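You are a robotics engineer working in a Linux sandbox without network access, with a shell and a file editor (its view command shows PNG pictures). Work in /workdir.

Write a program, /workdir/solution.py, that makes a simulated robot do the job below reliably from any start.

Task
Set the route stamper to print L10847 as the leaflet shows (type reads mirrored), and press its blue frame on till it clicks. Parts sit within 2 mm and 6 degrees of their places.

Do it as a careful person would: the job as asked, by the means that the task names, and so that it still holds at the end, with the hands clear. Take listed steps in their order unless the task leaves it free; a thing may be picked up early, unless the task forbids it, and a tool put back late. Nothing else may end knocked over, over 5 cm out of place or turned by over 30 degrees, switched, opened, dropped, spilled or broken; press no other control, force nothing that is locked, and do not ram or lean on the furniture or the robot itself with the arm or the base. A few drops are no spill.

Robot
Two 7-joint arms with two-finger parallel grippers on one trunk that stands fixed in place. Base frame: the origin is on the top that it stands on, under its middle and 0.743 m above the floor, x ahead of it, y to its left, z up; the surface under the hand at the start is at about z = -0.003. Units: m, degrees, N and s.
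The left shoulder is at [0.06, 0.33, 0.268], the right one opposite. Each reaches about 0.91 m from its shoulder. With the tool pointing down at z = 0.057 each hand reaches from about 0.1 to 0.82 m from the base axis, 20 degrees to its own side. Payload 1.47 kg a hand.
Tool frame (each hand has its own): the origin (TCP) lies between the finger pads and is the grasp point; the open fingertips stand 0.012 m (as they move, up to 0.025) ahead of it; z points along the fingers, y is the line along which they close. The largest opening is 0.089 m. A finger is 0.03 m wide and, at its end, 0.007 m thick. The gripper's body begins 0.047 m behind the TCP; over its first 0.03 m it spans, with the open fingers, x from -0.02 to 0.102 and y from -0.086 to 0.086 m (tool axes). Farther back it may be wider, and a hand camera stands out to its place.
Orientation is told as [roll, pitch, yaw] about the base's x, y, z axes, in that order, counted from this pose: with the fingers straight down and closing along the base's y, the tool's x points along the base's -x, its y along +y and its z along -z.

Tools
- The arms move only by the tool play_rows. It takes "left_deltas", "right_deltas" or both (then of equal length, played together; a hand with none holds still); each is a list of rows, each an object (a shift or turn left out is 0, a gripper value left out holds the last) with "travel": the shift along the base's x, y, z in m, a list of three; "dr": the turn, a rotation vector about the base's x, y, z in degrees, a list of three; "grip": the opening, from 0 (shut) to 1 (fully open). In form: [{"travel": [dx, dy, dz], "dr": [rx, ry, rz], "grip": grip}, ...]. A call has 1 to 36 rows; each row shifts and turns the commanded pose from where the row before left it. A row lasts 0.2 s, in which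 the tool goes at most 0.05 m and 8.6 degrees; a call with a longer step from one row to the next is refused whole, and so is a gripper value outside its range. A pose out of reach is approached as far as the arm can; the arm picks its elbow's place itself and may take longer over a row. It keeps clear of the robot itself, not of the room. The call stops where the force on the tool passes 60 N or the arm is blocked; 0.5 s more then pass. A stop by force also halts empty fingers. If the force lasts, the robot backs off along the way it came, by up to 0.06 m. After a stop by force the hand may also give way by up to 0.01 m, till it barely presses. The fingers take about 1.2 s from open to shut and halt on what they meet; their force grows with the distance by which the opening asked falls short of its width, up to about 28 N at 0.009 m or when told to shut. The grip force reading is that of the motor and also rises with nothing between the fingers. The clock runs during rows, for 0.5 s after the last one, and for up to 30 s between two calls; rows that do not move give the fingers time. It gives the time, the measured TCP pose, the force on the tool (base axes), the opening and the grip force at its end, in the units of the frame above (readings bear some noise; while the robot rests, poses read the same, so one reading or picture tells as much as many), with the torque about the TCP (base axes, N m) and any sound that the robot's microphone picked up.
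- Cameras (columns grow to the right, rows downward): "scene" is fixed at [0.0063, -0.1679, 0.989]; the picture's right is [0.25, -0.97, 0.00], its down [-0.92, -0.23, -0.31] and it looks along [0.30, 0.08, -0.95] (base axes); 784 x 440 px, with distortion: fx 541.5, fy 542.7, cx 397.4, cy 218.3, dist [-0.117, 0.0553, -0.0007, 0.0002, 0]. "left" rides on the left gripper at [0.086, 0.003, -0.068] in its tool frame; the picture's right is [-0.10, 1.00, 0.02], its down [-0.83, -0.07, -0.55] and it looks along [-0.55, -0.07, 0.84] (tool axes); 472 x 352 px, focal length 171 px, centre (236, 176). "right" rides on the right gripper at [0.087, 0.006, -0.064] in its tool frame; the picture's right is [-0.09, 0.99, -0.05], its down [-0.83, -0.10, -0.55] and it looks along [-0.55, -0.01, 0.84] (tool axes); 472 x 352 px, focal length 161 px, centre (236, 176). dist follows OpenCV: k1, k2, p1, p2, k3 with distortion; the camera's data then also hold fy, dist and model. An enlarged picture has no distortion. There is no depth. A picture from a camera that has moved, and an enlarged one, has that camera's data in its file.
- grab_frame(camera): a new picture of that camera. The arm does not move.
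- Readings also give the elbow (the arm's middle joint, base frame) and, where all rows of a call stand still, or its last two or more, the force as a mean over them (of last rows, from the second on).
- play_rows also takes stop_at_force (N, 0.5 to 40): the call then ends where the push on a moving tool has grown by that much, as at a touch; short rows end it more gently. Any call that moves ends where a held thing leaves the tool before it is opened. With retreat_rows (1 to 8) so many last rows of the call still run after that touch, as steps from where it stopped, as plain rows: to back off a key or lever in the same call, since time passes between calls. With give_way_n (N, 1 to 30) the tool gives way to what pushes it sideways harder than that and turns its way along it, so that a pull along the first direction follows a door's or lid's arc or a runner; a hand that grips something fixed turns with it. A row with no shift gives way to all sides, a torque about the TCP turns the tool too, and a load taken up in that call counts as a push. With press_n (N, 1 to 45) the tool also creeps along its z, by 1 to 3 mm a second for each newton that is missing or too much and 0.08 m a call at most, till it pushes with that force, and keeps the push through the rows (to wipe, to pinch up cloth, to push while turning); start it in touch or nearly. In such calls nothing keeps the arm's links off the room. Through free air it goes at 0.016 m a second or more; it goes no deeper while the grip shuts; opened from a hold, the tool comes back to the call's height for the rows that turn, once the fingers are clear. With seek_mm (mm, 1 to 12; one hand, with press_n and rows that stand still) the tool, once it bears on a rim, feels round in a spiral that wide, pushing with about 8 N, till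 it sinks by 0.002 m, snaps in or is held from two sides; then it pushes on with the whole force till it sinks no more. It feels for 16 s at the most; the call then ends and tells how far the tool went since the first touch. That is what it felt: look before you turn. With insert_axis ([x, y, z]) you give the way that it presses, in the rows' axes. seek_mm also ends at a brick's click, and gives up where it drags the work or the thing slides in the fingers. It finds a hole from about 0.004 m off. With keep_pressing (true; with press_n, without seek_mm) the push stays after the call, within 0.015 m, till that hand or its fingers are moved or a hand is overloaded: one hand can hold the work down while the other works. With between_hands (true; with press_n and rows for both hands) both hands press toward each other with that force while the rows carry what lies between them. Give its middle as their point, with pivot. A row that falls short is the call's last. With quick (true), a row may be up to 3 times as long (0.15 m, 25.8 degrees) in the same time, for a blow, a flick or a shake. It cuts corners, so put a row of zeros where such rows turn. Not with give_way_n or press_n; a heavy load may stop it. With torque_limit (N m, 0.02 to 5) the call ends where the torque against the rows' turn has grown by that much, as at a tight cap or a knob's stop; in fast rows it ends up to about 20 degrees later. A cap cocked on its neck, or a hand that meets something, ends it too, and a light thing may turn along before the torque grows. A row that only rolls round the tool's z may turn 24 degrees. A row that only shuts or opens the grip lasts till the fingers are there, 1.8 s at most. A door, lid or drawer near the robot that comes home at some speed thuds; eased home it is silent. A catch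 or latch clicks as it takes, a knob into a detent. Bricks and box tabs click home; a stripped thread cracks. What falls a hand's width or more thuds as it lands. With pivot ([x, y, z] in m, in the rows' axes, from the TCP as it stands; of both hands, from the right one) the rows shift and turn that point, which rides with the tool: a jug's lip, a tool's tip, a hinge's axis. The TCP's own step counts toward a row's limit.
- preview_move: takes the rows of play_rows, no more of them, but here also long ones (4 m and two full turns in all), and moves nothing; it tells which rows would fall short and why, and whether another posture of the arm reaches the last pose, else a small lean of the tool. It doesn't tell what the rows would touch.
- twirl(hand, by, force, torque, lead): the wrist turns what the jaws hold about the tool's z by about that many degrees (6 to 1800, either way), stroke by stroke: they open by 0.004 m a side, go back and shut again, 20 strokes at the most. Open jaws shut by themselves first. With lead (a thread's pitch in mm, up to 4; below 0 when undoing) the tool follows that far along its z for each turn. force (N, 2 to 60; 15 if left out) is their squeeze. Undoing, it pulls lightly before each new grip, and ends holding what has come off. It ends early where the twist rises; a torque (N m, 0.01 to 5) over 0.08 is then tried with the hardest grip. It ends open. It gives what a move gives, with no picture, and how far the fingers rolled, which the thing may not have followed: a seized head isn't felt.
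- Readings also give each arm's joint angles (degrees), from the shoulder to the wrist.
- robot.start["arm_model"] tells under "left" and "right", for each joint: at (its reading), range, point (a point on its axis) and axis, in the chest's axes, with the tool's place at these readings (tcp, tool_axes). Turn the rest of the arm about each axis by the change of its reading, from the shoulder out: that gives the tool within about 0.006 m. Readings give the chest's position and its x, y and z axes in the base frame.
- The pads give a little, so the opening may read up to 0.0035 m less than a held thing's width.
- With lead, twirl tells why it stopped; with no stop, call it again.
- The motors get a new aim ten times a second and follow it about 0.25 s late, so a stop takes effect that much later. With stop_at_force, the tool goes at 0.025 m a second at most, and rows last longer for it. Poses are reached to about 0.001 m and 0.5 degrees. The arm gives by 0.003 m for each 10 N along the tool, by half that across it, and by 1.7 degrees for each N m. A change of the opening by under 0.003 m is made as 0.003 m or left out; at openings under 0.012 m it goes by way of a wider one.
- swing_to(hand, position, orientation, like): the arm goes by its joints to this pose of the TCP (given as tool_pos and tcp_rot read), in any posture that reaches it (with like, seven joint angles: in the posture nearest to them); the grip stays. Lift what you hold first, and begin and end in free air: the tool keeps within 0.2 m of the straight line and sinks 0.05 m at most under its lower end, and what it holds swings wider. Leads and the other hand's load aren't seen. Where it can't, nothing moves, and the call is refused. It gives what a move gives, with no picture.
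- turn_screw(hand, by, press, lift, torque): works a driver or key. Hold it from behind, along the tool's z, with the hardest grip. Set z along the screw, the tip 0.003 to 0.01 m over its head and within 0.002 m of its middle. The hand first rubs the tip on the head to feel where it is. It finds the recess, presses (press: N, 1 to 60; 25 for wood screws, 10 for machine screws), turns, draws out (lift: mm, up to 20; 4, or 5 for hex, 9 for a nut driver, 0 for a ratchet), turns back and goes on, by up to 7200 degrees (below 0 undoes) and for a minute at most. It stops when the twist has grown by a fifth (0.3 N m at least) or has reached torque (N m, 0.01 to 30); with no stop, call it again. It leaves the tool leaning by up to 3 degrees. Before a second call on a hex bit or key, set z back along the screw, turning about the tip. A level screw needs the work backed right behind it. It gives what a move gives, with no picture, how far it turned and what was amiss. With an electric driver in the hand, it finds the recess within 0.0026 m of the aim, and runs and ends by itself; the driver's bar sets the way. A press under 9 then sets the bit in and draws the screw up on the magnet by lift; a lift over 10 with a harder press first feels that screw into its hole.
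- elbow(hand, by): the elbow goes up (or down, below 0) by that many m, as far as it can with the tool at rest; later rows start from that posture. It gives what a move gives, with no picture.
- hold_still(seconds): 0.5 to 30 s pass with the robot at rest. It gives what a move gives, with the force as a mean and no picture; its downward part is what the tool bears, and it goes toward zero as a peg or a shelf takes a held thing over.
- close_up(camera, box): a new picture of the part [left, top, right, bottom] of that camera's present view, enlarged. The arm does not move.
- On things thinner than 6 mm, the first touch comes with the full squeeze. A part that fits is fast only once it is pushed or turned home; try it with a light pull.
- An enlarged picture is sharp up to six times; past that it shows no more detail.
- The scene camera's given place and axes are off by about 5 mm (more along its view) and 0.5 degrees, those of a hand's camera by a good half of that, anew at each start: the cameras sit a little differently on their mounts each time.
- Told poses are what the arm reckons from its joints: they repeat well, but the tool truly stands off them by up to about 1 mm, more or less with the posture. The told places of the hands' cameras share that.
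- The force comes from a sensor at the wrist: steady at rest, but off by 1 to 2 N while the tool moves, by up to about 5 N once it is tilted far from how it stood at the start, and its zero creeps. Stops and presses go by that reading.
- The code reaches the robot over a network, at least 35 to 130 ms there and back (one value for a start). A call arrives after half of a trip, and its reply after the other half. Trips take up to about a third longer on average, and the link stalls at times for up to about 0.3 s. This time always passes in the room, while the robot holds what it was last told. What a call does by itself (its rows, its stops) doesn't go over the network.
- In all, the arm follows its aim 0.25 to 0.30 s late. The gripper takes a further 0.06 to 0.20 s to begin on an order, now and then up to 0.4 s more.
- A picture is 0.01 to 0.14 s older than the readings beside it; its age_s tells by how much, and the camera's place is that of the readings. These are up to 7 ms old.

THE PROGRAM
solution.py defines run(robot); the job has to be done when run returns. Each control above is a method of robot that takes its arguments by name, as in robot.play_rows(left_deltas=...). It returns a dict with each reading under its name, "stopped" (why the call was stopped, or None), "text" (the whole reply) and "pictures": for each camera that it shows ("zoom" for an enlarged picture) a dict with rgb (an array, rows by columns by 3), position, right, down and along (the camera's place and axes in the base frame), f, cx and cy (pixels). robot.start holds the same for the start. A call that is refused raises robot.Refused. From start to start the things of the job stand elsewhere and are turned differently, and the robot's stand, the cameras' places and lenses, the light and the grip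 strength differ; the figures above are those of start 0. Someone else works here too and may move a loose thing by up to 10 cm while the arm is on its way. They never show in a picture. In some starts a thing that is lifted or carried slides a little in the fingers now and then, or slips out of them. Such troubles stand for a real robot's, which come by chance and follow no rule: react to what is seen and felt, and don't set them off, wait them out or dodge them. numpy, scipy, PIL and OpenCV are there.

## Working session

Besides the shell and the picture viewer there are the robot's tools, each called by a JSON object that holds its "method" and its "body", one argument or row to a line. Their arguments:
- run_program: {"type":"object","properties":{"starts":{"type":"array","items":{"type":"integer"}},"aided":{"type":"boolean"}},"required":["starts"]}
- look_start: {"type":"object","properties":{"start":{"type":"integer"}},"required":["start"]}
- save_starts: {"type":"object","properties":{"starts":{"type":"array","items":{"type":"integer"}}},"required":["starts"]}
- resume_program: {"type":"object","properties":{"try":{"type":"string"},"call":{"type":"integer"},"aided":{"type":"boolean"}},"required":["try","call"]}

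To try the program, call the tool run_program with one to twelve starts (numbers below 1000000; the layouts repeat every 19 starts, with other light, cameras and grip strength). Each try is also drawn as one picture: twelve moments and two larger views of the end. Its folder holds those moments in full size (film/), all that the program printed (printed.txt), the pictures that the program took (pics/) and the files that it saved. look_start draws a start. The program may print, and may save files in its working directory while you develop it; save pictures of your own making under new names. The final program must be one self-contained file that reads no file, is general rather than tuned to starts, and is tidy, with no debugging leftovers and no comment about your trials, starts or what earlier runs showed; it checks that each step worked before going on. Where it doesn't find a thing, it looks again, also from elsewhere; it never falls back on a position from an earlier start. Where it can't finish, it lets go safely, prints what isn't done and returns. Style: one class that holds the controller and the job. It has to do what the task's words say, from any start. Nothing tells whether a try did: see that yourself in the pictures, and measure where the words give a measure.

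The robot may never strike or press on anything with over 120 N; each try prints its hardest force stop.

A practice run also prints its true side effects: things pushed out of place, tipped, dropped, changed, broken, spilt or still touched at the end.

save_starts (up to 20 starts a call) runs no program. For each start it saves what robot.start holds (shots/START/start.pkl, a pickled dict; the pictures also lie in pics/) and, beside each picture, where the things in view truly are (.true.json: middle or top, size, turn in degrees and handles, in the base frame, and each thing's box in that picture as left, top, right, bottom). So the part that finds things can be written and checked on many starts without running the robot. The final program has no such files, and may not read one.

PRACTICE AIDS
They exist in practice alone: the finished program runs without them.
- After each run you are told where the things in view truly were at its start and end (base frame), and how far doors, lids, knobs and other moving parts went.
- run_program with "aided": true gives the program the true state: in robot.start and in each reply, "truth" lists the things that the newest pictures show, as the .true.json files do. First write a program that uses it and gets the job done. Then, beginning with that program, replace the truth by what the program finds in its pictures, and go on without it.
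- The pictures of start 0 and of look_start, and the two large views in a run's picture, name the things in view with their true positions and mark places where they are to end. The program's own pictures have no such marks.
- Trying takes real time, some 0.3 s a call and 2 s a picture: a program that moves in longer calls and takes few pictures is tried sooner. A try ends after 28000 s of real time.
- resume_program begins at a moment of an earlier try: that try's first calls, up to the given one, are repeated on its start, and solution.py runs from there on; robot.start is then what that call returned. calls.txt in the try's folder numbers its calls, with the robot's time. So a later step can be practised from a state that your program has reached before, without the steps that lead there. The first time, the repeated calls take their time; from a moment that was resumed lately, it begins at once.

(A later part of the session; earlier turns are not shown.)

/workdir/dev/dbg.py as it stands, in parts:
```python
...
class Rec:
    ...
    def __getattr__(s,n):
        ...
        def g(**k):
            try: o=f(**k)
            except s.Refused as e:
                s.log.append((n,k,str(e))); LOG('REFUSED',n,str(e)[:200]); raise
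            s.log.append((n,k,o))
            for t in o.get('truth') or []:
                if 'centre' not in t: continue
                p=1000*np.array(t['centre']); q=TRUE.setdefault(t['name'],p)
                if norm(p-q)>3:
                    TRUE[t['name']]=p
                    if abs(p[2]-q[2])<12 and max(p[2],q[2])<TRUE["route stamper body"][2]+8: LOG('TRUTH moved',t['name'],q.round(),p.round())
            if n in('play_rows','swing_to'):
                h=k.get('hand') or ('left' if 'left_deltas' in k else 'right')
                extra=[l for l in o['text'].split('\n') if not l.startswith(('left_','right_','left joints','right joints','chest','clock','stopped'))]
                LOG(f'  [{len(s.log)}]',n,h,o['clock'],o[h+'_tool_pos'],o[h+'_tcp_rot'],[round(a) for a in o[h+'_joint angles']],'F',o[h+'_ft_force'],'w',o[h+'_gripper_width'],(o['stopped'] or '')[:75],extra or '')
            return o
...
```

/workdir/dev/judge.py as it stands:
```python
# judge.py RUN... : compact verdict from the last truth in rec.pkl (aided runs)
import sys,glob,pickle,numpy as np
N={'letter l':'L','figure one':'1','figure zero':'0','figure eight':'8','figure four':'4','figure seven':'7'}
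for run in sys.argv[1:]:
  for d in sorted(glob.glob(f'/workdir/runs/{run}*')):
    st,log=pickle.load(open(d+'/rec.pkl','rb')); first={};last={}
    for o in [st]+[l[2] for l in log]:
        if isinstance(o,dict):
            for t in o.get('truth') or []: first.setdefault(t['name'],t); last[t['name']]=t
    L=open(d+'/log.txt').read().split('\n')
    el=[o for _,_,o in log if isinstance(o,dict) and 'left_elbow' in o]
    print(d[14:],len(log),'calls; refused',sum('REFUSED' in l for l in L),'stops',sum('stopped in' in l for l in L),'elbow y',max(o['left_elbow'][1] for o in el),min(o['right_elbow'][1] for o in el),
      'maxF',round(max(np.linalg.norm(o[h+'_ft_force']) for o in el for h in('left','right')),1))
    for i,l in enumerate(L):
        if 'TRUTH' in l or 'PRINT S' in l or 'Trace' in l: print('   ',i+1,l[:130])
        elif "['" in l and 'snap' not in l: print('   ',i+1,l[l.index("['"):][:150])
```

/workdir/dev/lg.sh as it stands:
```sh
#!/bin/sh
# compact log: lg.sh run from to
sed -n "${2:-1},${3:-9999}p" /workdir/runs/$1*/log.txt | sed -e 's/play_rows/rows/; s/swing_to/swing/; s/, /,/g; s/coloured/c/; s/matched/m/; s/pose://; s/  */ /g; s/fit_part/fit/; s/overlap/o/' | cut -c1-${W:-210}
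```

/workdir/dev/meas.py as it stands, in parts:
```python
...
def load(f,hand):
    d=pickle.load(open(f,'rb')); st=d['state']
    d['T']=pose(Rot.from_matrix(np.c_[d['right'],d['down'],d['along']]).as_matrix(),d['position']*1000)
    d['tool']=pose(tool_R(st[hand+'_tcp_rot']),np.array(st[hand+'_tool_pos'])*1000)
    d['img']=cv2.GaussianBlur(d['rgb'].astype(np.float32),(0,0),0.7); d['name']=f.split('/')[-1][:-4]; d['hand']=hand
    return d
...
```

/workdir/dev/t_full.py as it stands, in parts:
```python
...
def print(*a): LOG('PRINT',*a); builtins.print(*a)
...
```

```bash
cd /workdir && cat src/e_job.py
```

```text
    # ------------------------------------------------------------ planning

    @staticmethod
    def grasp(axes, tip, width, cost, seated=None, set_down=None):
        """A way to hold a part, in its axes, and the pose in its seat or on the table that it leads to."""
        hold = pose(axes[:3, :3], tip) @ shift(z=-tip_reach(width))
        return Record(hold=hold, width=width, cost=cost, seated=seated, set_down=set_down)

    def seating_grasps(self, name):
        """Holds that can take the part into its seat; on a block they stay off its set neighbour."""
        if name == "frame":
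            width, height = self.scale * WIDTH, 2.0
            spots = [(x, abs(x) / 25) for x in (0, 22, -22, 45, -45)]
        else:
            width, height = self.scale * HEAD, self.scale * FOOT_TOP + 3
            flush = self.scale * (PITCH - THICKNESS / 2) - 15
            spots = [(flush - gap, abs(gap - 3) / 4) for gap in (3, 2, 5.5, 8)]
            if not self.done:
                spots += [(0, 0), (6, 0.5)]
        ways = [np.eye(4), HALF_TURN] if name in SYMMETRIC else [np.eye(4)]
        for (x, cost), flip, way in product(spots, (0, 1), ways):
            yield self.grasp(way @ turn(z=180 * flip) @ TOOL_DOWN, apply(way, (x, 0, height)), width,
                             cost + 0.5 * flip, seated=way)

    def turning_grasps(self, name):
        """Holds by which a block can be set down on a free place, nearer to upright if it lies."""
        T, wire = self.things[name], self.shapes[name].wire
        upright = tilt(T) < 35
        for axis, width in ((1, HEAD if upright else FOOT), (0, THICKNESS)):
            closing = T[:3, axis] * np.copysign(1, np.cross(T[:3, 2], UP) @ T[:3, axis])
            if abs(closing[2]) > 0.72:
                continue
            down = unit(closing[2] * closing - UP)
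            plumb = pose(T[:3, :3].T @ np.c_[np.cross(closing, down), closing, down])
            lacking = 180 - tilt(plumb)
            leans = [(lacking, 0)] if upright else [(55, 28), (45, 28), (28, 55), (20, 55), (12, 55), (0, 0)]
            for (first, second), flip, aside in product(leans, (0, 180), (0, 9, -9) if upright else (0,)):
                first = min(first, lacking)
                second = min(second, lacking - first)
                if flip and second > 30:
                    continue
                axes = plumb @ turn(y=-first)
                end = TOOL_DOWN @ turn(y=second) @ inv(axes)
                tip = self.scale * FOOT_TOP * UP + aside * axes[:3, 0] + (3 * UP if upright else 9 * axes[:3, 2])
                for stance, lean in ((T, first), (end, second)) * 3:
                    lack = apply(stance, wire)[:, 2].min() + 2 + 15 * np.sin(np.radians(lean)) - apply(stance, tip)[2]
                    tip = tip + max(0.0, lack) * stance[2, :3]
                cost = 8 + (min(lacking, 90) - first - second) / 12 + abs(aside) / 20 + (axis == 0)
                yield self.grasp(axes @ turn(z=flip), tip, self.scale * width, cost, set_down=end)

    def effort(self, hand, tool, opening, ignore):
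        """The cost of a tool pose, from its clearance and the arm's posture; infinite if it can't be."""
        gap = min(self.clearance(self.backed_off(tool, back), opening, ignore) for back in (0, 12))
        above = shift(z=60) @ self.backed_off(tool, 55)
        free = gap > -2 and self.clearance(above, OPEN) > 10
        options = postures(self.arms[hand], tool, above) if free else []
        return options[0][0] + 4 * max(0.0, 2.5 - gap) if options else np.inf

    def plan(self, name):
        """The cheapest way to take the part as it lies."""
        T, best = self.things[name], Record(cost=np.inf)
        grasps = list(self.seating_grasps(name)) if tilt(T) < 35 else []
        grasps += self.turning_grasps(name) if name in GLYPHS else []
        options = [(grasp.cost + 5 * (hand != self.hand_for(name)) + 2 * (play < 10), hand, play, grasp)
                   for grasp, hand, play in product(grasps, HANDS, (11, 6))]
        for cost, hand, play, grasp in sorted(options, key=lambda option: option[0]):
            key = (name, hand, *np.round(grasp.hold[:3, 0]), *np.round(grasp.hold[:3, 3] / 5))
            cost += sum(count * (3 if failed == key else 1.5) for failed, count in self.failures.items()
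                        if failed[:5] == key[:5])
            if cost < best.cost:
                cost += self.effort(hand, T @ grasp.hold, grasp.width + play, [name])
            if cost < best.cost and grasp.seated is not None:
                cost += self.effort(hand, self.seat(name) @ grasp.seated @ grasp.hold, grasp.width + 8,
                                    ["body", name, *self.done])
            if cost < best.cost:
                best = Record(**{**vars(grasp), "cost": cost}, hand=hand, name=name, play=play, key=key)
        if best.cost == np.inf:
            self.forget(name)
            raise RuntimeError("there is no way to take it")
        return best

    @staticmethod
    def hand_for(name):
        return "left" if name in GLYPHS else "right"

    def free_place(self, stance):
        """The tool pose that sets the load down in that stance, at any yaw, on bare table."""
        load, shape = self.load, self.shapes[self.load.name]
        arm, here = self.arms[load.hand], self.tool(load.hand)
        room = cv2.distanceTransform(np.uint8(self.bare), cv2.DIST_L2, 5)[::10, ::10].ravel() * MAP_CELL
        spots = MAP_GRID[::10, ::10].reshape(-1, 2)
        for thing, T in self.screens():
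            room = np.minimum(room, norm(spots[:, None] - apply(T, thing.wire[::5])[:, :2], axis=2).min(1) - 10)
        costs = (norm(spots - here[:2, 3], axis=1) / 200 + norm(spots - (290, 0), axis=1) / 150
                 + (shape.radius + 25 - room).clip(0) / 5)
        stance = pose(stance[:3, :3]) @ shift(*-shape.middle)
        height = self.table + 0.5 - apply(stance, shape.wire)[:, 2].min()
        options = []
        for i in np.argsort(costs)[:60]:
            if room[i] < shape.radius or not self.on_table(np.r_[spots[i], self.table]) or len(options) > 25:
                continue
            for yaw in range(0, 360, 30):
                tool = shift(*spots[i], height) @ turn(z=yaw) @ stance @ inv(load.pose)
                if self.clearance(shift(z=8) @ tool, load.width + 10) > 8:
                    options += [(costs[i] + cost + 0.4 * norm(joints - self.joints(load.hand)), tool)
                                for cost, joints in postures(arm, tool, shift(z=70) @ tool)[:1]]
        if not options:
            raise RuntimeError("there is no free place to set it down")
        return min(options, key=lambda option: option[0])[1]

    # ------------------------------------------------------------ handling

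    def reach(self, hand, goal, then=None):
        if not self.go(hand, goal, then):
            raise RuntimeError("the arm does not get there")

    def approach(self, name):
        """Brings a hand over the part and plans anew from the near view. Gives the plan."""
        for looks in range(4):
            plan = self.plan(name)
            grasp = self.things[name] @ plan.hold
            over = self.raised(plan.hand, self.backed_off(grasp, 35))
            if looks and self.is_at(plan.hand, over, *NEARBY):
                break
            self.failures[plan.key] += 1
            self.reach(plan.hand, over, grasp)
            self.failures[plan.key] -= 1
            if name in GLYPHS:
                self.read_again(plan.hand, name)
            self.track(plan.hand, name, either_way=name == "8")
            self.spot_blocks(plan.hand, [self.look_at(plan.hand, grasp[:3, 3], 80)], name)
        return plan

    def pick(self, plan):
        hand, name = plan.hand, plan.name
        grasp = self.things[name] @ plan.hold
        self.failures[plan.key] += 1
        self.grip(hand, plan.width + plan.play)
        self.reach(hand, self.raised(hand, self.backed_off(grasp, 35)), grasp)
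        if not self.move(hand, grasp, stride=4, touch=5):
            self.forget(name)
            raise RuntimeError("the fingers met something")
        self.track(hand, name)
        if not self.is_at(hand, self.things[name] @ plan.hold, 2.0, 6):
            self.move(hand, self.things[name] @ plan.hold, touch=5)
        self.grip(hand, plan.width - SQUEEZE)
        if abs(self.opening(hand) - plan.width + 1) > 3.5:
            self.grip(hand, plan.width + plan.play)
            self.forget(name)
            raise RuntimeError("the fingers did not close on it as they should")
        self.failures[plan.key] -= 1
        held = inv(self.tool(hand)) @ self.things.pop(name)
        plan.pose, self.load = squeezed(held, self.shapes[name].middle), plan
        self.lift(hand)

    def check_load(self):
        """Measures how the load sits in the fingers. A block counts as turned only if it clearly is."""
        load = self.load
        view = self.look_at_part(load.hand, load.name, self.tool(load.hand) @ load.pose, 8)
        view.load, guess = [], view.tool @ load.pose
        found = self.fit_part([view], load.name, guess, (3, 1, 3, 1, 6, 1), COARSE[1:])
        if load.name in GLYPHS and norm(turn_between(guess, found.pose)) < 3:
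            found = self.fit_part([view], load.name, guess, (3, 3, 3, 0.01, 0.01, 0.01), COARSE[1:])
        if found.coloured < 0.4 or found.matched < 0.5:
            self.check_grip()
            raise RuntimeError("it has shifted in the fingers")
        load.pose = inv(view.tool) @ found.pose

    def release(self):
        load, self.load = self.load, None
        self.things[load.name] = self.tool(load.hand) @ load.pose
        self.grip(load.hand, load.width + 8)

    def set_down(self):
        """Sets the load down on a free place."""
        hand, stance = self.load.hand, self.load.set_down
        tool = self.free_place(np.eye(4) if stance is None else stance)
        self.reach(hand, self.raised(hand, tool), tool)
        if self.move(hand, shift(z=10) @ tool, stride=5, touch=6, rest=0):
            self.move(hand, tool, stride=2, touch=4)
        self.release()
        self.lift(hand)

    def over_seat(self, height, x=0.0, y=0.0):
        return self.seat(self.load.name) @ shift(x, y, height) @ self.load.seated @ inv(self.load.pose)

    def view_seat(self, height):
        """Takes the load to that height over its seat and measures the body and the load from there."""
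        hand, name, views = self.load.hand, self.load.name, []
        for aside in (-72, 72) if name == "frame" else (0,):
            goal = self.over_seat(height, y=aside * self.scale)
            if aside and self.clearance(goal, self.load.width) < 5:
                continue
            self.reach(hand, goal, self.over_seat(0))
            views.append(self.look_at_part(hand, "body", self.things["body"]))
        if name in GLYPHS:
            views.append(self.look_at(hand, apply(self.seat(name), FOOT_TOP * UP), 32))
        self.check_load()
        return self.track_body(views)

    def insert(self):
        """Lowers the load into its seat, a little aside each time that it meets the rim."""
        hand, name = self.load.hand, self.load.name
        rim = self.scale * (TYPE_TOP - FOOT_TOP if name == "frame" else FOOT_TOP)
        caught = self.scale * 0.6 * (PIN_HEIGHT if name == "frame" else FOOT_TOP)
        high = self.table + CARRY_HEIGHT - self.seat(name)[2, 3]
        for _ in range(3):
            if self.view_seat(high) and (name == "frame" or self.view_seat(rim + 10)):
                break
            self.find(hand, "body")
        else:
            raise RuntimeError("the body can't be measured")
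        for x, y in ((0, 0), (0, 0), (0.7, 0), (-0.7, 0), (0, 0.7), (0, -0.7), (1.4, 0), (-1.4, 0)):
            self.move(hand, self.over_seat(rim + 4, x, y), rest=1)
            self.move(hand, self.over_seat(0.5, x, y), stride=2.2, touch=4)
            if (inv(self.seat(name)) @ self.tool(hand) @ self.load.pose)[2, 3] < caught or self.clicked:
                self.release()
                self.things[name] = self.seat(name)
                self.lift(hand)
                return
            self.move(hand, shift(z=10) @ self.aims[hand])
            if not self.view_seat(rim + 10):
                break
        raise RuntimeError("it does not go into its seat")

    def is_seated(self, name):
        off = inv(self.seat(name)) @ self.things[name]
        right_way = off[0, 0] > 0.99 or name in SYMMETRIC and off[0, 0] < -0.99
        return right_way and norm(off[:2, 3]) < 5 and abs(off[2, 3]) < 3.5 and tilt(off) < 5

    def press(self, hand, tool):
        """Presses down from that pose, ever harder, till a click is heard or the force is at its limit."""
        self.move(hand, shift(z=-6) @ tool, stride=2, touch=4)
        for _ in range(14):
            if self.state[hand + "_ft_force"][2] > (8 if self.clicked else MOST_FORCE):
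                break
            step = np.r_[np.round(step_between(self.tool(hand), tool)[:2], 1), -2.5]  # the arm gives sideways too
            self.aims[hand] = shift(*step) @ self.aims[hand]
            if self.play(hand, [{"travel": (step / 1000).tolist()}, STILL])["stopped"]:
                self.aims[hand] = self.tool(hand)
        self.move(hand, tool, stride=6, rest=0)
        self.lift(hand)

    def press_frame(self, hand):
        """Presses on both rails of the frame, the fingers astride the type: in its middle, else at its ends."""
        opening = self.scale * (WINDOW[1] + 6)
        for x in (0, -50, 50):
            frame = levelled(self.things["frame"])
            way = np.eye(4) if self.tool(hand)[:3, 1] @ frame[:3, 1] > 0 else HALF_TURN
            tool = frame @ way @ shift(x, 0, self.scale * FRAME_HEIGHT + tip_reach(opening)) @ TOOL_DOWN
            self.grip(hand, opening)
            if self.move(hand, shift(z=14) @ tool):
                self.press(hand, tool)
            self.track(hand, "frame")
            if self.clicked:
                return
        raise RuntimeError("it did not click")

    def recover(self):
        """Frees the hands after a setback."""
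        for hand in HANDS:
            self.lift(hand)
        if self.load:
            self.set_down()

    # ------------------------------------------------------------ the job

    def survey(self):
        """Finds the leaflet and measures the body."""
        for hand in HANDS:
            self.calibrate(hand)
        views = [self.look(hand) for hand in HANDS]
        self.spot_leaflet(views)
        for hand in HANDS * 2:
            self.find(hand, "body")
            if self.study_body(hand):
                self.spot_leaflet(views)
                return
            self.forget("body")
        raise LookupError("the body can't be measured")

    def proofread(self, hand):
        """Checks from above that every block still sits in its pocket. One that doesn't is set anew."""
        place = self.things["body"][:3, 3]
        if not any(self.visit(hand, self.aimed(hand, place, yaw, 10, 180)) for yaw in VIEW_YAWS):
            raise RuntimeError("the arm does not get over the body")
        if not self.track_body([self.look_at_part(hand, "body", self.things["body"])]):
            raise RuntimeError("the body is not where it was seen")
        for name in CODE:
            self.done.remove(name)
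            self.track(hand, name)
            if not self.is_seated(name):
                raise RuntimeError(f"{title(name)} has left its pocket")
            self.done.add(name)

    def try_part(self, name):
        """One go at a part. Tells whether it is set now, and not just made easier to take."""
        self.recover()
        self.find(self.hand_for(name), "body")
        if name == "frame" and not self.proofed:
            self.proofread(self.hand_for(name))
            self.proofed = True
        self.find(self.hand_for(name), name)
        plan = self.approach(name)
        if not self.is_seated(name):
            self.pick(plan)
            if plan.seated is None:
                self.set_down()
                self.forget(name)
                return False
            self.insert()
            self.track(plan.hand, name)
            if not self.is_seated(name):
                raise RuntimeError("it does not sit in its seat")
        if name == "frame":
            self.press_frame(plan.hand)
        return True

    def set_parts(self):
        tries = Counter()
        while not self.clicked:
            name = next(name for name in STEPS if name not in self.done)
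            tries[name] += 1
            if tries[name] > 10:
                raise LookupError(f"{title(name)} could not be set")
            try:
                if self.try_part(name):
                    self.done.add(name)
            except (RuntimeError, self.robot.Refused) as setback:
                print(f"Setback with {title(name)}: {setback}.")

    def withdraw(self):
        """Lets go of any load and takes both hands clear."""
        for _ in range(3):
            try:
                self.recover()
                for hand in HANDS:
                    self.lift(hand, 160)
                return
            except (RuntimeError, self.robot.Refused) as setback:
                print(f"Setback in withdrawing: {setback}.")

    def run(self):
        try:
            self.survey()
            self.set_parts()
            print(f"The stamper is set to print {CODE} and its frame has clicked on.")
        except (LookupError, RuntimeError, self.robot.Refused) as trouble:
            missing = [title(name) for name in STEPS if name not in self.done]
            print(f"Stopped: {trouble}. Not set: {', '.join(missing)}.")
        self.withdraw()


def run(robot):
    StamperJob(robot).run()
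```

```bash
cd /workdir && cat src/c_arm.py && sed -i "s/'chest','clock','stopped'))/'chest','clock','stopped','head'))/" dev/dbg.py && grep -h SEAT runs/018_start2*/log.txt | head -30; grep -h SEAT runs/018_start1*/log.txt | head -20
```

```text
# ---------------------------------------------------------------- the arms' kinematics

# Near its own shoulder an arm needs its wrist flipped. It flips between these two postures.
FLIP = np.radians([(50, -20, 0, 148, 0, 52, -80), (35, -20, 0, 148, -160, -52, 80)])


def flipped(joints):
    return joints[..., 5] < 0


def make_arm(model, chest):
    axes = unit(np.array(model["axis"], float))
    return Record(at=np.radians(model["at"]), limits=np.radians(model["range"]), axes=axes,
                  points=1000 * (np.array(model["point"]) + chest), sense=np.sign(axes[0, 2]),
                  tool=pose(np.transpose(model["tool_axes"]), 1000 * (np.array(model["tcp"]) + chest)))


def forward(arm, joints):
    """For rows of joint angles (radians): the tool's poses, and each joint's point and axis."""
    T = np.tile(np.eye(4), (len(joints), 1, 1))
    points, axes = [], []
    for point, axis, angle in zip(arm.points, arm.axes, (joints - arm.at).T):
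        points.append(T[:, :3, :3] @ point + T[:, :3, 3])
        axes.append(T[:, :3, :3] @ axis)
        T[:, :3, :3] = T[:, :3, :3] @ Rotation.from_rotvec(angle[:, None] * axis).as_matrix()
        T[:, :3, 3] = points[-1] - T[:, :3, :3] @ point
    return T @ arm.tool, np.stack(points, 1), np.stack(axes, 1)


def inverse(arm, goal, seeds):
    """Joint angles for the goal from each seed, its third joint kept, and their room to the limits."""
    joints = np.array(seeds, float)
    for _ in range(25):
        T, points, axes = forward(arm, joints)
        twist = Rotation.from_matrix(goal[:3, :3] @ T[:, :3, :3].transpose(0, 2, 1)).as_rotvec()
        error = np.c_[goal[:3, 3] - T[:, :3, 3], 300 * twist]
        slopes = np.concatenate([np.cross(axes, T[:, None, :3, 3] - points), 300 * axes], 2)
        slopes[:, 2] = 0
        damped = slopes.transpose(0, 2, 1) @ slopes + 10 * np.eye(6)
        step = (slopes @ np.linalg.solve(damped, error[..., None]))[..., 0]
        joints += step / np.maximum(1, np.abs(step).max(1, keepdims=True) / 0.4)
    joints = (joints + 3.1) % (2 * np.pi) - 3.1
    room = np.minimum(joints - arm.limits[:, 0], arm.limits[:, 1] - joints).min(1)
    return joints, np.where(norm(error, axis=1) < 0.5, room, -1)


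def postures(arm, goal, above=None):
    """(cost, joint angles), cheapest first, for the goal or for a pose above it that leads there."""
    azimuth = arm.sense * np.radians(heading(apply(goal, (0, 0, -250)) - arm.points[0]))
    seeds = np.array([(azimuth - swivel, 0.1, swivel, 2.2, roll, bend, 0)
                      for swivel in np.radians([0, 20, -20, 45, -45, 75, -75])
                      for roll, bend in ((0, 0.8), (-2.8, -0.8), (1.5, 0.5), (-1.5, 0.5))])
    axes = forward(arm, seeds)[0][:, :3, :3]
    seeds[:, 6] = arm.sense * np.arctan2(axes[:, :, 1] @ goal[:3, 0], axes[:, :, 0] @ goal[:3, 0])
    joints, room = inverse(arm, goal, seeds)
    if above is not None:
        joints, room_above = inverse(arm, above, joints)
        room = np.minimum(room, room_above)
    points = forward(arm, joints)[1]
    elbow, wrist = points[:, 3], points[:, 5]
    outward = np.maximum(np.abs(elbow[:, 1]), np.abs(wrist[:, 1])) - max(abs(goal[1, 3]), 350)
    cost = (0.7 * np.abs(joints[:, 2]) + 0.4 * np.abs(joints[:, 4]) + 8 * (0.3 - room).clip(0)
            + 0.1 * np.abs(joints[:, 6]) + outward.clip(0) / 30 + 6 * flipped(joints)
            + 15 * (1.4 - joints[:, 3]).clip(0))
    fine = (room > 0.04) & (elbow[:, 2] > 250) & (wrist[:, 2] > 140)
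    fine &= ~flipped(joints) | (joints[:, 4] < -1.6)
    return [(cost[i], joints[i]) for i in np.unique(cost.round(2), return_index=True)[1] if fine[i]]


   SEAT L [0.63, 0.06, -0.18] [0.0, 0.0, 0.23]
   SEAT 1 [0.15, -0.29, 0.36] [0.0, -0.0, 0.02]
   SEAT 0 [0.47, -0.42, -0.33] [0.0, 0.0, 0.28]
   SEAT 8 [-0.1, -0.11, -0.24] [0.0, 0.0, 0.03]
   SEAT 4 [-2.02, -0.63, -0.22] [0.0, 0.0, -0.16]
   SEAT 7 [0.22, -1.35, -0.38] [0.0, 0.0, 0.29]
   SEAT L [-0.27, -0.48, 1.0] [-0.0, 0.01, 0.56]
   SEAT 1 [-0.3, -0.85, 0.77] [-0.0, 0.0, 0.16]
   SEAT 0 [-0.13, -0.71, 0.48] [-0.0, 0.01, 0.32]
   SEAT 8 [0.4, -0.52, 0.72] [-0.0, 0.01, 0.23]
   SEAT 4 [0.53, -0.61, 0.58] [-0.0, 0.01, -0.03]
   SEAT 7 [3.52, -1.09, 1.65] [-0.14, -6.54, -0.11]
   SEAT 7 [-1.04, -0.36, 0.57] [-0.0, 0.01, 0.05]
   SEAT L [-0.27, -0.44, 1.04] [-0.0, 0.01, 0.59]
   SEAT 1 [-0.46, -0.82, 0.8] [-0.0, 0.01, 0.22]
   SEAT 0 [-0.31, -0.67, 0.61] [-0.0, 0.01, 0.39]
   SEAT 8 [0.26, -0.45, 0.62] [-0.0, 0.01, 0.2]
   SEAT 4 [0.41, -0.49, 0.6] [-0.0, 0.01, -0.06]
   SEAT 7 [3.23, -1.0, 1.58] [-0.18, -6.19, -0.13]
   SEAT 7 [-1.01, -0.02, 0.65] [-0.01, 0.01, 0.11]
   SEAT L [-0.28, -0.43, 0.96] [-0.01, 0.01, 0.58]
   SEAT 1 [-0.44, -0.74, 0.73] [-0.01, 0.01, 0.09]
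   SEAT 0 [-0.3, -0.56, 0.63] [-0.01, 0.01, 0.33]
   SEAT 8 [0.24, -0.32, 0.88] [-0.01, 0.01, 0.17]
   SEAT 4 [0.35, -0.36, 0.72] [-0.01, 0.01, -0.1]
   SEAT 7 [3.12, -0.85, 1.7] [-0.28, -6.11, -0.17]
   SEAT 7 [-1.11, 0.05, 0.56] [-0.01, 0.01, 0.09]
   SEAT L [-0.22, -0.44, 0.88] [-0.01, 0.01, 0.58]
   SEAT 1 [-0.4, -0.78, 0.72] [-0.01, 0.01, -0.01]
   SEAT 0 [-0.21, -0.56, 0.37] [-0.01, 0.01, 0.22]
   SEAT L [-0.31, 0.03, 0.2] [0.0, 0.0, -0.07]
   SEAT 1 [0.25, -0.24, -0.0] [0.0, 0.0, -0.17]
   SEAT 0 [-0.25, 0.46, 0.2] [0.0, 0.01, -0.1]
   SEAT 8 [-0.59, -0.04, 0.43] [-0.0, 0.01, -0.27]
   SEAT 4 [-0.01, -0.0, -0.0] [0.0, 0.02, -0.02]
   SEAT 7 [-0.14, 0.42, 0.13] [0.0, 0.03, 0.42]
   SEAT L [-0.09, 0.02, -0.18] [0.0, 0.03, -0.16]
   SEAT 1 [0.54, -0.14, 0.55] [0.0, 0.03, -0.04]
   SEAT 0 [0.44, 0.37, -0.37] [0.0, 0.03, 0.18]
   SEAT 8 [3.71, 0.53, 0.86] [0.72, -5.66, -0.28]
   SEAT 8 [0.16, -0.02, 0.17] [0.0, 0.03, -0.53]
   SEAT L [0.05, -0.1, -0.27] [0.0, 0.03, -0.22]
   SEAT 1 [0.56, -0.43, 0.78] [0.0, 0.03, -0.05]
   SEAT 0 [0.53, 0.07, -0.37] [0.0, 0.03, 0.26]
   SEAT 8 [4.04, 0.28, 0.97] [0.74, -6.17, -0.37]
   SEAT 8 [-0.01, -0.15, 0.12] [0.0, 0.03, -0.73]
   SEAT L [-0.63, 0.23, -0.47] [0.0, 0.03, -0.27]
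   SEAT 1 [-0.16, -0.01, 0.7] [0.0, 0.03, -0.1]
   SEAT 0 [-0.3, 0.53, -0.4] [0.0, 0.03, 0.21]
   SEAT 8 [3.12, 0.76, 0.97] [0.73, -6.01, -0.41]
```

```bash
cd /workdir && cat dev/rep.py; grep -n "head pan" runs/018_start1*/log.txt | head -2 | cut -c1-300; python3 - <<'E'
import pickle,glob
for n in list(range(19))+[19,24,30,36,38,43,49,55,1005,2006]:
    s=pickle.load(open(f'/workdir/shots/{n}/start.pkl','rb'))
    print(n,[k for k in s if 'head' in k], s['arm_model']['left']['joints'][0]['point'] if 'joints' in s['arm_model']['left'] else '', s['chest position'], s['left_tool_pos'], s['right_tool_pos'])
E
```

```text
# offline helpers: exec(open('dev/rep.py').read())
import glob,pickle,sys,os
open('/tmp/all.py','w').write(''.join(open(f).read() for f in sorted(glob.glob('/workdir/src/*.py')))); exec(compile(open('/tmp/all.py').read(),'/tmp/all.py','exec'))
exec(open('/workdir/dev/dbg.py').read())
class Stop(BaseException): pass
class Replay:
    class Refused(Exception): pass
    def __init__(s,run,upto=None):
        s.start,s.log=pickle.load(open(f'{run}/rec.pkl','rb')); s.i=0; s.upto=upto or len(s.log)
        for o in [s.start]+[l[2] for l in s.log]:
            if isinstance(o,dict):
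                for p in (o.get('pictures') or {}).values():
                    if p['rgb'].ndim<3: p['rgb']=cv2.imdecode(p['rgb'],1)
    def __getattr__(s,n):
        def g(**k):
            if s.i>=s.upto: raise Stop()
            m,kk,o=s.log[s.i]
            if m!=n: print('MISMATCH at',s.i+1,n,m); raise Stop()
            s.i+=1
            if isinstance(o,str): raise s.Refused(o)
            return o
        return g
def draw(view,items,zoom=2):
    im=cv2.resize((255*np.clip(view.image/np.percentile(view.image,99.5),0,1)**0.8).astype(np.uint8)[...,::-1],None,fx=zoom,fy=zoom,interpolation=cv2.INTER_CUBIC)
    for k,(shape,T) in enumerate(items):
        p=visible_edges(view,shape,T,[it for j,it in enumerate(items) if j!=k])[1]
        for q in p: cv2.circle(im,tuple(np.int32(((q+0.5)*zoom-0.5)*16)),22,[(0,255,0),(0,255,255),(255,255,0),(255,0,255)][k%4],-1,cv2.LINE_AA,4)
    return im
def grid(ims,cols,out):
    ims=list(ims)
    while len(ims)%cols: ims.append(ims[0]*0)
    cv2.imwrite(out,np.vstack([np.hstack(ims[i:i+cols]) for i in range(0,len(ims),cols)]))
class Still:
    class Refused(Exception): pass
    def __init__(s,n):
        import json
        s.start=pickle.load(open(f'/workdir/shots/{n}/start.pkl','rb'))
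        s.true={x['name']:x for c in ('scene','left','right') for x in json.load(open(f'/workdir/shots/{n}/pics/000_{c}.true.json'))['things']}
    def grab_frame(s,camera): return s.start
SHOTS=sorted(int(x) for x in os.listdir('/workdir/shots') if x.isdigit() and os.path.exists(f'/workdir/shots/{x}/start.pkl'))
def collect(run,method,upto=None):
    """replays the run with its own code and collects calls of a method"""
    import types
    m=types.ModuleType('m'); src=open(glob.glob(f'/workdir/runs/{run}*/solution.py')[0]).read(); exec(src,m.__dict__); m.print=lambda *a:None
    calls=[]; f=getattr(m.StamperJob,method); r=Replay(glob.glob(f'/workdir/runs/{run}*')[0],upto)
    def g(self,*a,**k):
        st=Record(i=r.i,things=dict(self.things),load=self.load and Record(**vars(self.load)),a=a,k=k,job=self,state=dict(self.state),done=list(self.done),out=None); calls.append(st)
        st.out=f(self,*a,**k); return st.out
    setattr(m.StamperJob,method,g)
    try: m.main(r)
    except Stop: pass
    return calls
3:  [9] swing_to right 4.7 [0.3299, -0.4, 0.3299] [0.0, 0.0, -89.9] [-15, -39, 0, 134, 0, 85, -105] F [-0.2, -0.2, 0.3] w 0.0887  ['head pan, tilt: [-17.8, 61.5]']
4:  [10] swing_to left 7.0 [0.318, -0.0843, 0.2691] [-0.2, 7.9, 9.7] [60, 5, -6, 104, 8, 74, -118] F [0.1, 0.0, 0.1] w 0.0887  ['head pan, tilt: [-17.8, 61.5]']
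0 []  [0.0001, -0.0001, 0.2679] [0.4457, 0.1258, 0.2634] [0.3525, -0.1704, 0.3244]
1 ['head pan, tilt']  [-0.0001, 0.0, 0.2682] [0.4307, 0.1698, 0.2684] [0.4101, -0.2142, 0.2555]
2 []  [-0.0002, 0.0002, 0.268] [0.4256, 0.1818, 0.2485] [0.4245, -0.1834, 0.243]
3 []  [0.0, 0.0001, 0.268] [0.4348, 0.3101, 0.2454] [0.3871, -0.06, 0.3211]
4 []  [0.0, -0.0001, 0.2681] [0.405, 0.286, 0.3383] [0.499, -0.0915, 0.2523]
5 []  [0.0002, -0.0001, 0.2681] [0.3826, 0.261, 0.3087] [0.4446, -0.1282, 0.2752]
6 ['head pan, tilt']  [-0.0, -0.0001, 0.2679] [0.3953, 0.5295, 0.2874] [0.3849, 0.07, 0.3096]
7 []  [-0.0, -0.0002, 0.2682] [0.3838, 0.0778, 0.3319] [0.4215, -0.1916, 0.2503]
8 []  [-0.0001, 0.0, 0.2682] [0.3784, 0.5172, 0.3288] [0.4614, 0.0301, 0.2622]
9 []  [-0.0, 0.0001, 0.2682] [0.3695, 0.1291, 0.312] [0.3582, -0.1577, 0.3431]
10 []  [0.0, -0.0002, 0.2681] [0.393, 0.2443, 0.3361] [0.3803, -0.0941, 0.296]
11 []  [-0.0, -0.0001, 0.2681] [0.4122, 0.2099, 0.2491] [0.3685, -0.1334, 0.3071]
12 []  [-0.0001, 0.0, 0.268] [0.3358, 0.2019, 0.3525] [0.3597, -0.1563, 0.3222]
13 []  [0.0001, -0.0001, 0.268] [0.4621, 0.43, 0.3231] [0.4604, 0.0479, 0.2529]
14 []  [-0.0, -0.0001, 0.2678] [0.3769, 0.2689, 0.3181] [0.3856, -0.0661, 0.3255]
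15 []  [-0.0001, -0.0001, 0.268] [0.3994, 0.2345, 0.3058] [0.4424, -0.136, 0.2431]
16 []  [0.0, 0.0, 0.2678] [0.4142, 0.4888, 0.2633] [0.5189, 0.0216, 0.2579]
17 []  [-0.0001, 0.0, 0.2679] [0.4121, 0.2111, 0.2574] [0.3561, -0.1628, 0.3279]
18 []  [0.0002, 0.0001, 0.2679] [0.3691, 0.392, 0.3352] [0.5038, 0.0362, 0.2689]
19 []  [0.0001, 0.0001, 0.2681] [0.4513, 0.1044, 0.2729] [0.4087, -0.2178, 0.3226]
24 []  [0.0, 0.0001, 0.268] [0.4512, 0.3477, 0.3001] [0.3777, -0.1023, 0.3148]
30 []  [-0.0001, -0.0001, 0.2682] [0.3561, 0.1622, 0.3406] [0.3766, -0.1065, 0.3064]
36 []  [-0.0001, 0.0002, 0.2678] [0.4312, 0.1672, 0.2706] [0.5574, -0.3134, 0.2505]
38 []  [0.0, -0.0001, 0.2679] [0.4448, 0.1251, 0.2507] [0.4, -0.2334, 0.3346]
43 []  [-0.0002, 0.0, 0.268] [0.3768, 0.2682, 0.3296] [0.4455, -0.1245, 0.2715]
49 []  [-0.0001, 0.0001, 0.2679] [0.4532, 0.2004, 0.2943] [0.3663, -0.1359, 0.3503]
55 []  [-0.0, 0.0, 0.2681] [0.4375, 0.1509, 0.2688] [0.4151, -0.2038, 0.3072]
1005 []  [-0.0001, -0.0001, 0.268] [0.3601, 0.1539, 0.3451] [0.439, -0.1465, 0.2629]
2006 []  [-0.0001, 0.0002, 0.268] [0.4183, 0.1973, 0.3091] [0.4239, -0.186, 0.3052]
```

```bash
cd /workdir && sed -i "s/ \['head pan, tilt: [^']*'\]//; s/'head pan, tilt: [^']*'//" runs/018_start1*/log.txt && python3 dev/judge.py 018 | grep -v "left its pocket" | cut -c1-200 | head -70
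```

```text
018_start1 539 calls; refused 15 stops 2 elbow y 0.384 -0.3439 maxF 0.8
    15 ['left hand out of reach, approached as far as the arm can: row 4 (row 4: the arm would meet the other arm; short by 0.018 m and 0.0 degrees)', ]
    18 ['left hand out of reach, approached as far as the arm can: row 4 (row 4: the arm would meet the other arm; short by 0.02 m and 0.0 degrees)', ]
    21 ['left hand out of reach, approached as far as the arm can: row 4 (row 4: the arm would meet the other arm; short by 0.02 m and 0.0 degrees)', ]
    24 ['left hand out of reach, approached as far as the arm can: row 7 (row 7: the arm would meet the other arm; short by 0.019 m and 0.0 degrees)', ]
    27 ['left hand out of reach, approached as far as the arm can: row 7 (row 7: the arm would meet the other arm; short by 0.019 m and 0.0 degrees)', ]
    30 ['left hand out of reach, approached as far as the arm can: row 7 (row 7: the arm would meet the other arm; short by 0.019 m and 0.0 degrees)', ]
    39 ['left hand out of reach, approached as far as the arm can: row 4 (row 4: the arm would meet the other arm; short by 0.02 m and 0.0 degrees)', ]
    42 ['left hand out of reach, approached as far as the arm can: row 4 (row 4: the arm would meet the other arm; short by 0.02 m and 0.0 degrees)', ]
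    45 ['left hand out of reach, approached as far as the arm can: row 4 (row 4: the arm would meet the other arm; short by 0.02 m and 0.0 degrees)', ]
    48 ['left hand out of reach, approached as far as the arm can: row 7 (row 7: the arm would meet the other arm; short by 0.019 m and 0.0 degrees)', ]
    51 ['left hand out of reach, approached as far as the arm can: row 7 (row 7: the arm would meet the other arm; short by 0.019 m and 0.0 degrees)', ]
    54 ['left hand out of reach, approached as far as the arm can: row 7 (row 7: the arm would meet the other arm; short by 0.019 m and 0.0 degrees)', ]
    124 PRINT Setback with block 1: it is not where it was seen.
    305 PRINT Setback with block 4: it slipped out of the fingers.
    336 TRUTH moved figure four type block [330. -70.  20.] [330. -70.  10.]
    369 TRUTH moved figure four type block [120. -40.  28.] [120. -40.  18.]
    371 TRUTH moved figure four type block [120. -40.  18.] [130. -40.  15.]
    396 TRUTH moved figure four type block [130. -40.  15.] [130. -41.  25.]
    398 TRUTH moved figure four type block [130. -41.  25.] [130. -26.  15.]
    400 PRINT Setback with block 4: it slipped out of the fingers.
    881 PRINT Stopped: block 8 could not be set. Not set: block 8, the frame.
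018_start2 451 calls; refused 0 stops 8 elbow y 0.417 -0.3469 maxF 1.7
    210 TRUTH moved figure four type block [241. 161.  15.] [272. 121.  15.]
    216 PRINT Setback with block 4: it is not where it was seen.
    331 TRUTH moved route stamper body [ 229. -151.   14.] [ 229. -155.   14.]
    359 TRUTH moved route stamper body [ 229. -155.   14.] [ 230. -159.   14.]
    855 PRINT Stopped: block 7 could not be set. Not set: block 7, the frame.
018_start5 412 calls; refused 36 stops 2 elbow y 0.4449 -0.349 maxF 13.2
    50 TRUTH moved letter l type block [389. -10.  17.] [390. -10.   7.]
    237 PRINT Setback with block 8: the arm does not get there.
    266 PRINT Setback with block 8: the arm does not get there.
    272 TRUTH moved figure eight type block [180. -40.  19.] [180. -40.   9.]
    274 TRUTH moved figure eight type block [180. -40.   9.] [177. -42.   7.]
    452 PRINT Setback with the frame: it is not where it was seen.
    521 PRINT Setback with the frame: there is no way to take it.
    572 PRINT Setback with the frame: it is not where it was seen.
```

```bash
cd /workdir && W=170 dev/lg.sh 018_start1 1 20; echo ...; W=170 dev/lg.sh 018_start1 54 128; grep -c . runs/018_start1*/log.txt; grep REFUSED runs/018_start1*/log.txt | sort | uniq -c | cut -c1-220
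```

```text
 fit [[-3.23,-0.39,4.13,-0.08,0.01,-0.13],0.84,0.84]
 fit [[0.63,-1.37,0.95,-0.0,-0.07,0.1],0.88,0.88]
 [9] swing right 4.7 [0.3299,-0.4,0.3299] [0.0,0.0,-89.9] [-15,-39,0,134,0,85,-105] F [-0.2,-0.2,0.3] w 0.0887 
 [10] swing left 7.0 [0.318,-0.0843,0.2691] [-0.2,7.9,9.7] [60,5,-6,104,8,74,-118] F [0.1,0.0,0.1] w 0.0887 
 fit [[-3.14,-0.42,4.06,-0.04,-0.01,-0.1],0.84,0.84]
spot_body left -> (220.6,-174.2,59.3) yaw -178.0 tilt 0.0
REFUSED swing it found no way there; nothing moved
REFUSED swing it found no way there; nothing moved
REFUSED swing it found no way there; nothing moved
REFUSED swing it found no way there; nothing moved
REFUSED swing it found no way there; nothing moved
REFUSED swing it found no way there; nothing moved
 [21] rows left 10.6 [0.3178,-0.0853,0.2979] [-0.2,7.9,9.7] [60,4,-6,100,8,79,-118] F [0.0,0.1,0.3] w 0.0887 
 [22] swing left 12.7 [0.237,-0.2425,0.2972] [0.0,-3.8,-2.3] [72,24,3,74,-5,81,-107] F [0.0,0.1,0.2] w 0.0887 
 [23] rows left 15.0 [0.2366,-0.2432,0.219] [0.0,-3.8,-2.3] [73,25,1,86,-4,68,-106] F [0.1,0.0,0.0] w 0.0887 ['left hand out of reach,approached as far as the arm can: ro
 [24] rows left 16.5 [0.2362,-0.2427,0.2974] [0.0,-3.8,-2.3] [73,24,2,74,-5,81,-107] F [0.0,0.3,-0.2] w 0.0887 
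 [25] swing left 17.7 [0.2364,-0.2431,0.2975] [0.0,-3.8,-2.2] [86,25,-16,74,3,81,-111] F [0.3,0.0,0.1] w 0.0887 
 [26] rows left 19.1 [0.2364,-0.2433,0.2206] [0.1,-3.8,-2.3] [85,25,-14,86,3,68,-111] F [0.3,0.0,0.2] w 0.0887 ['left hand out of reach,approached as far as the arm can: 
 [27] rows left 20.8 [0.2364,-0.2427,0.298] [0.0,-3.8,-2.3] [86,25,-16,74,3,81,-111] F [0.2,0.2,0.1] w 0.0887 
 [28] swing left 22.3 [0.2366,-0.2427,0.2976] [0.2,-4.2,-2.3] [60,25,20,73,-13,82,-102] F [0.2,0.1,0.2] w 0.0887 
...
 [62] rows left 72.1 [0.2365,-0.2429,0.2204] [-0.1,-3.9,-2.2] [58,26,21,86,-14,69,-101] F [0.3,0.1,0.0] w 0.0887 ['left hand out of reach,approached as far as the arm can
 [63] swing left 73.7 [0.2419,-0.1027,0.1777] [0.1,-4.1,-2.5] [65,2,4,124,-5,53,-111] F [0.4,0.1,0.2] w 0.0887 
 fit [[-3.19,-0.51,4.0,-0.02,-0.02,-0.1],0.83,0.83]
 [68] swing left 80.5 [0.1639,-0.1314,0.1771] [-0.3,-3.9,-142.5] [68,3,8,123,4,53,111] F [0.3,0.1,0.1] w 0.0887 
 fit [[-3.28,-0.53,3.96,-0.02,0.01,-0.09],0.81,0.81]
 [73] swing left 83.7 [0.2505,-0.242,0.1773] [-0.3,-3.9,-142.5] [70,27,1,89,4,63,106] F [0.2,0.0,0.0] w 0.0887 
 fit [[-3.26,-0.53,4.01,-0.02,-0.01,-0.1],0.80,0.80]
study_body left -> True
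 [78] swing left 91.5 [0.3143,0.1513,0.2677] [0.0,8.0,31.7] [6,-32,20,137,17,79,-130] F [0.2,0.1,0.1] w 0.0887 
 fit [[-3.25,-0.54,3.98,-0.04,0.01,-0.11],0.84,0.84]
read_block -> {(209.6,62.5,6.8) yaw 93.4 tilt 0.3 c:0.83 m:0.83 name:H o:0.93}
read_block -> {(201.1,117.2,4.8) yaw -178.1 tilt 0.2 c:0.92 m:0.82 name:0 o:0.95}
read_block -> {(199.7,170.1,-6.5) yaw -14.3 tilt 8.1 c:0.86 m:0.52 name:1 o:0.94}
read_block -> {(284.9,9.6,7.0) yaw -89.6 tilt 0.4 c:0.77 m:0.83 name:6 o:0.94}
read_block -> {(349.8,-17.7,6.2) yaw 28.4 tilt 2.7 c:0.87 m:0.72 name:8 o:0.94}
read_block -> {(267.3,131.1,5.0) yaw -63.7 tilt 0.5 c:0.91 m:0.86 name:4 o:0.95}
read_block -> {(353.4,71.0,7.7) yaw -86.9 tilt 0.4 c:0.85 m:0.85 name:3 o:0.90}
read_block -> {(357.7,116.2,6.8) yaw -137.1 tilt 0.4 c:0.98 m:0.85 name:7 o:0.90}
read_block -> {(317.4,142.8,4.5) yaw -93.9 tilt 4.0 c:0.96 m:0.77 name:L o:0.94}
plan L -> {hold:(-4.1,0.0,41.6) yaw 180.0 tilt 180.0 width:26.67 cost:0.66 hand:left name:L}
 [93] swing left 99.6 [0.3128,0.1471,0.1386] [4.1,-0.3,-93.8] [17,-28,21,159,12,45,114] F [0.3,0.0,-0.1] w 0.0887 
 [94] rows left 101.3 [0.3117,0.1473,0.082] [4.1,-0.3,-93.9] [15,-19,24,163,11,31,116] F [0.3,0.1,-0.1] w 0.0887 
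read_block -> {(314.8,142.5,6.0) yaw -93.2 tilt 0.2 c:0.95 m:0.91 name:L o:0.96}
forget L -> None
fit L -> {(314.8,142.5,5.9) yaw -93.3 tilt 0.2 c:0.94 m:0.88}
fit L -> {(314.8,142.5,5.9) yaw -93.3 tilt 0.2 c:0.94 m:0.88}
fit L -> {(314.7,142.6,5.9) yaw -93.4 tilt 0.0 c:0.92 m:0.87}
plan L -> {hold:(-4.1,0.0,41.6) yaw 180.0 tilt 180.0 width:26.67 cost:0.66 hand:left name:L}
is_seated L -> False
 [98] rows left 104.3 [0.3118,0.1472,0.0821] [4.1,-0.3,-93.9] [15,-19,24,163,11,31,116] F [0.3,0.0,-0.1] w 0.038 
 [99] rows left 105.5 [0.3151,0.1465,0.0907] [0.1,0.2,-93.4] [14,-17,23,159,11,38,115] F [0.3,0.1,0.0] w 0.038 
 [100] rows left 108.8 [0.3144,0.1464,0.0474] [0.1,0.2,-93.5] [12,-8,25,161,7,27,118] F [0.3,0.1,0.0] w 0.0376 
fit L -> {(314.9,142.7,6.5) yaw -93.4 tilt 0.5 c:0.96 m:0.89}
fit L -> {(314.9,142.7,6.5) yaw -93.3 tilt 0.5 c:0.97 m:0.90}
fit L -> {(314.9,142.8,6.4) yaw -93.4 tilt 0.0 c:0.96 m:0.87}
 [102] rows left 111.0 [0.3145,0.1463,0.0476] [0.1,0.2,-93.5] [12,-8,25,160,7,27,118] F [0.1,0.1,0.2] w 0.0268 
 [103] rows left 112.7 [0.3144,0.1468,0.1077] [0.1,0.2,-93.4] [14,-20,23,158,11,42,114] F [0.2,0.1,-0.4] w 0.0268 
 [104] rows left 117.0 [0.1612,-0.1824,0.1077] [-0.1,0.2,-177.8] [41,24,41,114,-20,50,95] F [0.3,0.1,-0.3] w 0.0268 
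glide left -> True
fit L -> {(157.2,-182.4,61.4) yaw -177.7 tilt 0.2 c:0.91 m:0.78}
fit L -> {(157.3,-182.3,61.6) yaw -177.8 tilt 0.2 c:0.92 m:0.79}
 load [4.03,-0.02,-46.21] [0.0,-0.2,-0.0]
fit body -> {(218.3,-180.1,38.9) yaw -178.0 tilt 0.0 c:1.00 m:0.92}
view_seat -> True
 [108] rows left 118.6 [0.1616,-0.1823,0.0952] [-0.1,0.2,-178.3] [42,25,40,114,-22,48,96] F [0.2,0.1,-0.3] w 0.0268 
fit L -> {(157.5,-182.5,48.6) yaw -178.0 tilt 0.8 c:0.89 m:0.80}
fit L -> {(157.7,-182.4,49.0) yaw -178.3 tilt 0.1 c:0.94 m:0.81}
 load [4.03,-0.03,-46.22] [0.0,-0.2,-0.0]
fit body -> {(218.2,-180.0,38.5) yaw -178.0 tilt 0.0 c:0.99 m:0.95}
view_seat -> True
 [112] rows left 120.1 [0.1618,-0.1817,0.0885] [-0.1,0.2,-178.2] [42,26,40,114,-22,47,96] F [0.3,0.0,0.0] w 0.0268 
 [113] rows left 123.0 [0.1621,-0.1819,0.0712] [-0.1,0.2,-178.2] [43,28,38,115,-24,45,97] F [0.4,0.0,-0.3] w 0.0268 
 [114] rows left 124.9 [0.162,-0.1819,0.0712] [-0.1,0.2,-178.2] [43,28,38,115,-24,45,97] F [0.5,0.0,0.0] w 0.0347 
 [115] rows left 125.9 [0.162,-0.182,0.0906] [0.0,0.2,-178.2] [42,25,39,114,-22,48,96] F [0.4,0.1,-0.1] w 0.0347 
fit L -> {(157.9,-182.2,24.6) yaw -178.1 tilt 1.2 c:0.90 m:0.92}
fit L -> {(157.9,-182.2,24.6) yaw -178.1 tilt 1.1 c:0.90 m:0.92}
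fit L -> {(158.3,-182.1,24.5) yaw -178.1 tilt 0.0 c:0.94 m:0.85}
 SEAT L [-0.31,0.03,0.2] [0.0,0.0,-0.07]
is_seated L -> True
try_part L -> True
plan 1 -> {hold:(-4.1,0.0,41.6) yaw 180.0 tilt 180.0 width:26.67 cost:7.69 hand:left name:1}
 [117] rows left 128.8 [0.1619,-0.1819,0.1475] [0.0,0.2,-178.2] [40,19,42,112,-16,55,92] F [0.3,-0.1,0.0] w 0.0347 
 [118] swing left 133.0 [0.28,0.0674,0.1645] [-0.2,0.1,50.2] [49,-20,1,148,1,52,-80] F [0.3,-0.1,0.0] w 0.0347 
 [119] swing left 136.9 [0.176,0.1478,0.1768] [-1.2,15.8,57.2] [31,-20,3,148,-159,-52,78] F [0.3,-0.1,0.0] w 0.0347 
REFUSED swing it found no way there; nothing moved
 [121] swing left 139.4 [0.1946,0.1821,0.1508] [-5.6,-5.6,-14.3] [13,-28,21,154,-161,-46,6] F [0.5,-0.1,0.0] w 0.0347 
 [122] rows left 141.0 [0.1937,0.1821,0.094] [-5.7,-5.6,-14.2] [12,-20,24,159,-160,-34,4] F [0.2,0.1,0.1] w 0.0347 
fit 1 -> {(201.6,169.8,1.4) yaw -6.5 tilt 19.4 c:0.00 m:0.46}
fit 1 -> {(201.1,169.6,1.9) yaw -5.9 tilt 19.6 c:0.00 m:0.48}
forget 1 -> None
PRINT Setback with block 1: it is not where it was seen.
 [125] rows left 142.6 [0.194,0.182,0.1515] [-5.7,-5.6,-14.2] [12,-28,22,154,-161,-47,5] F [0.5,0.0,-0.4] w 0.0347 
 [126] swing left 144.8 [0.1767,0.1477,0.1763] [-0.8,15.6,57.5] [31,-20,3,148,-159,-52,79] F [0.2,0.0,0.0] w 0.0347 
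 [127] swing left 148.8 [0.2799,0.0673,0.1653] [-0.1,0.1,50.0] [51,-20,-1,148,0,52,-80] F [0.3,0.0,0.1] w 0.0347 
 [128] swing left 150.9 [0.2161,0.179,0.2678] [0.0,8.0,21.1] [10,-54,18,148,20,90,-140] F [0.3,-0.2,0.1] w 0.0347 
883
     15 REFUSED swing_to it found no way there; nothing moved
```

```bash
cd /workdir; python3 - <<'E'
import cv2,numpy as np
ims=[cv2.putText(cv2.resize(cv2.imread(f'/workdir/shots/{n}/pics/000_scene.png'),None,fx=.5,fy=.5,interpolation=cv2.INTER_AREA),str(n),(5,20),0,.7,(0,0,255),2) for n in range(19)]
ims.append(ims[0]*0)
cv2.imwrite('/tmp/m.png',np.vstack([np.hstack(ims[i:i+4]) for i in range(0,20,4)]))
E
```

```text
(no output)
```

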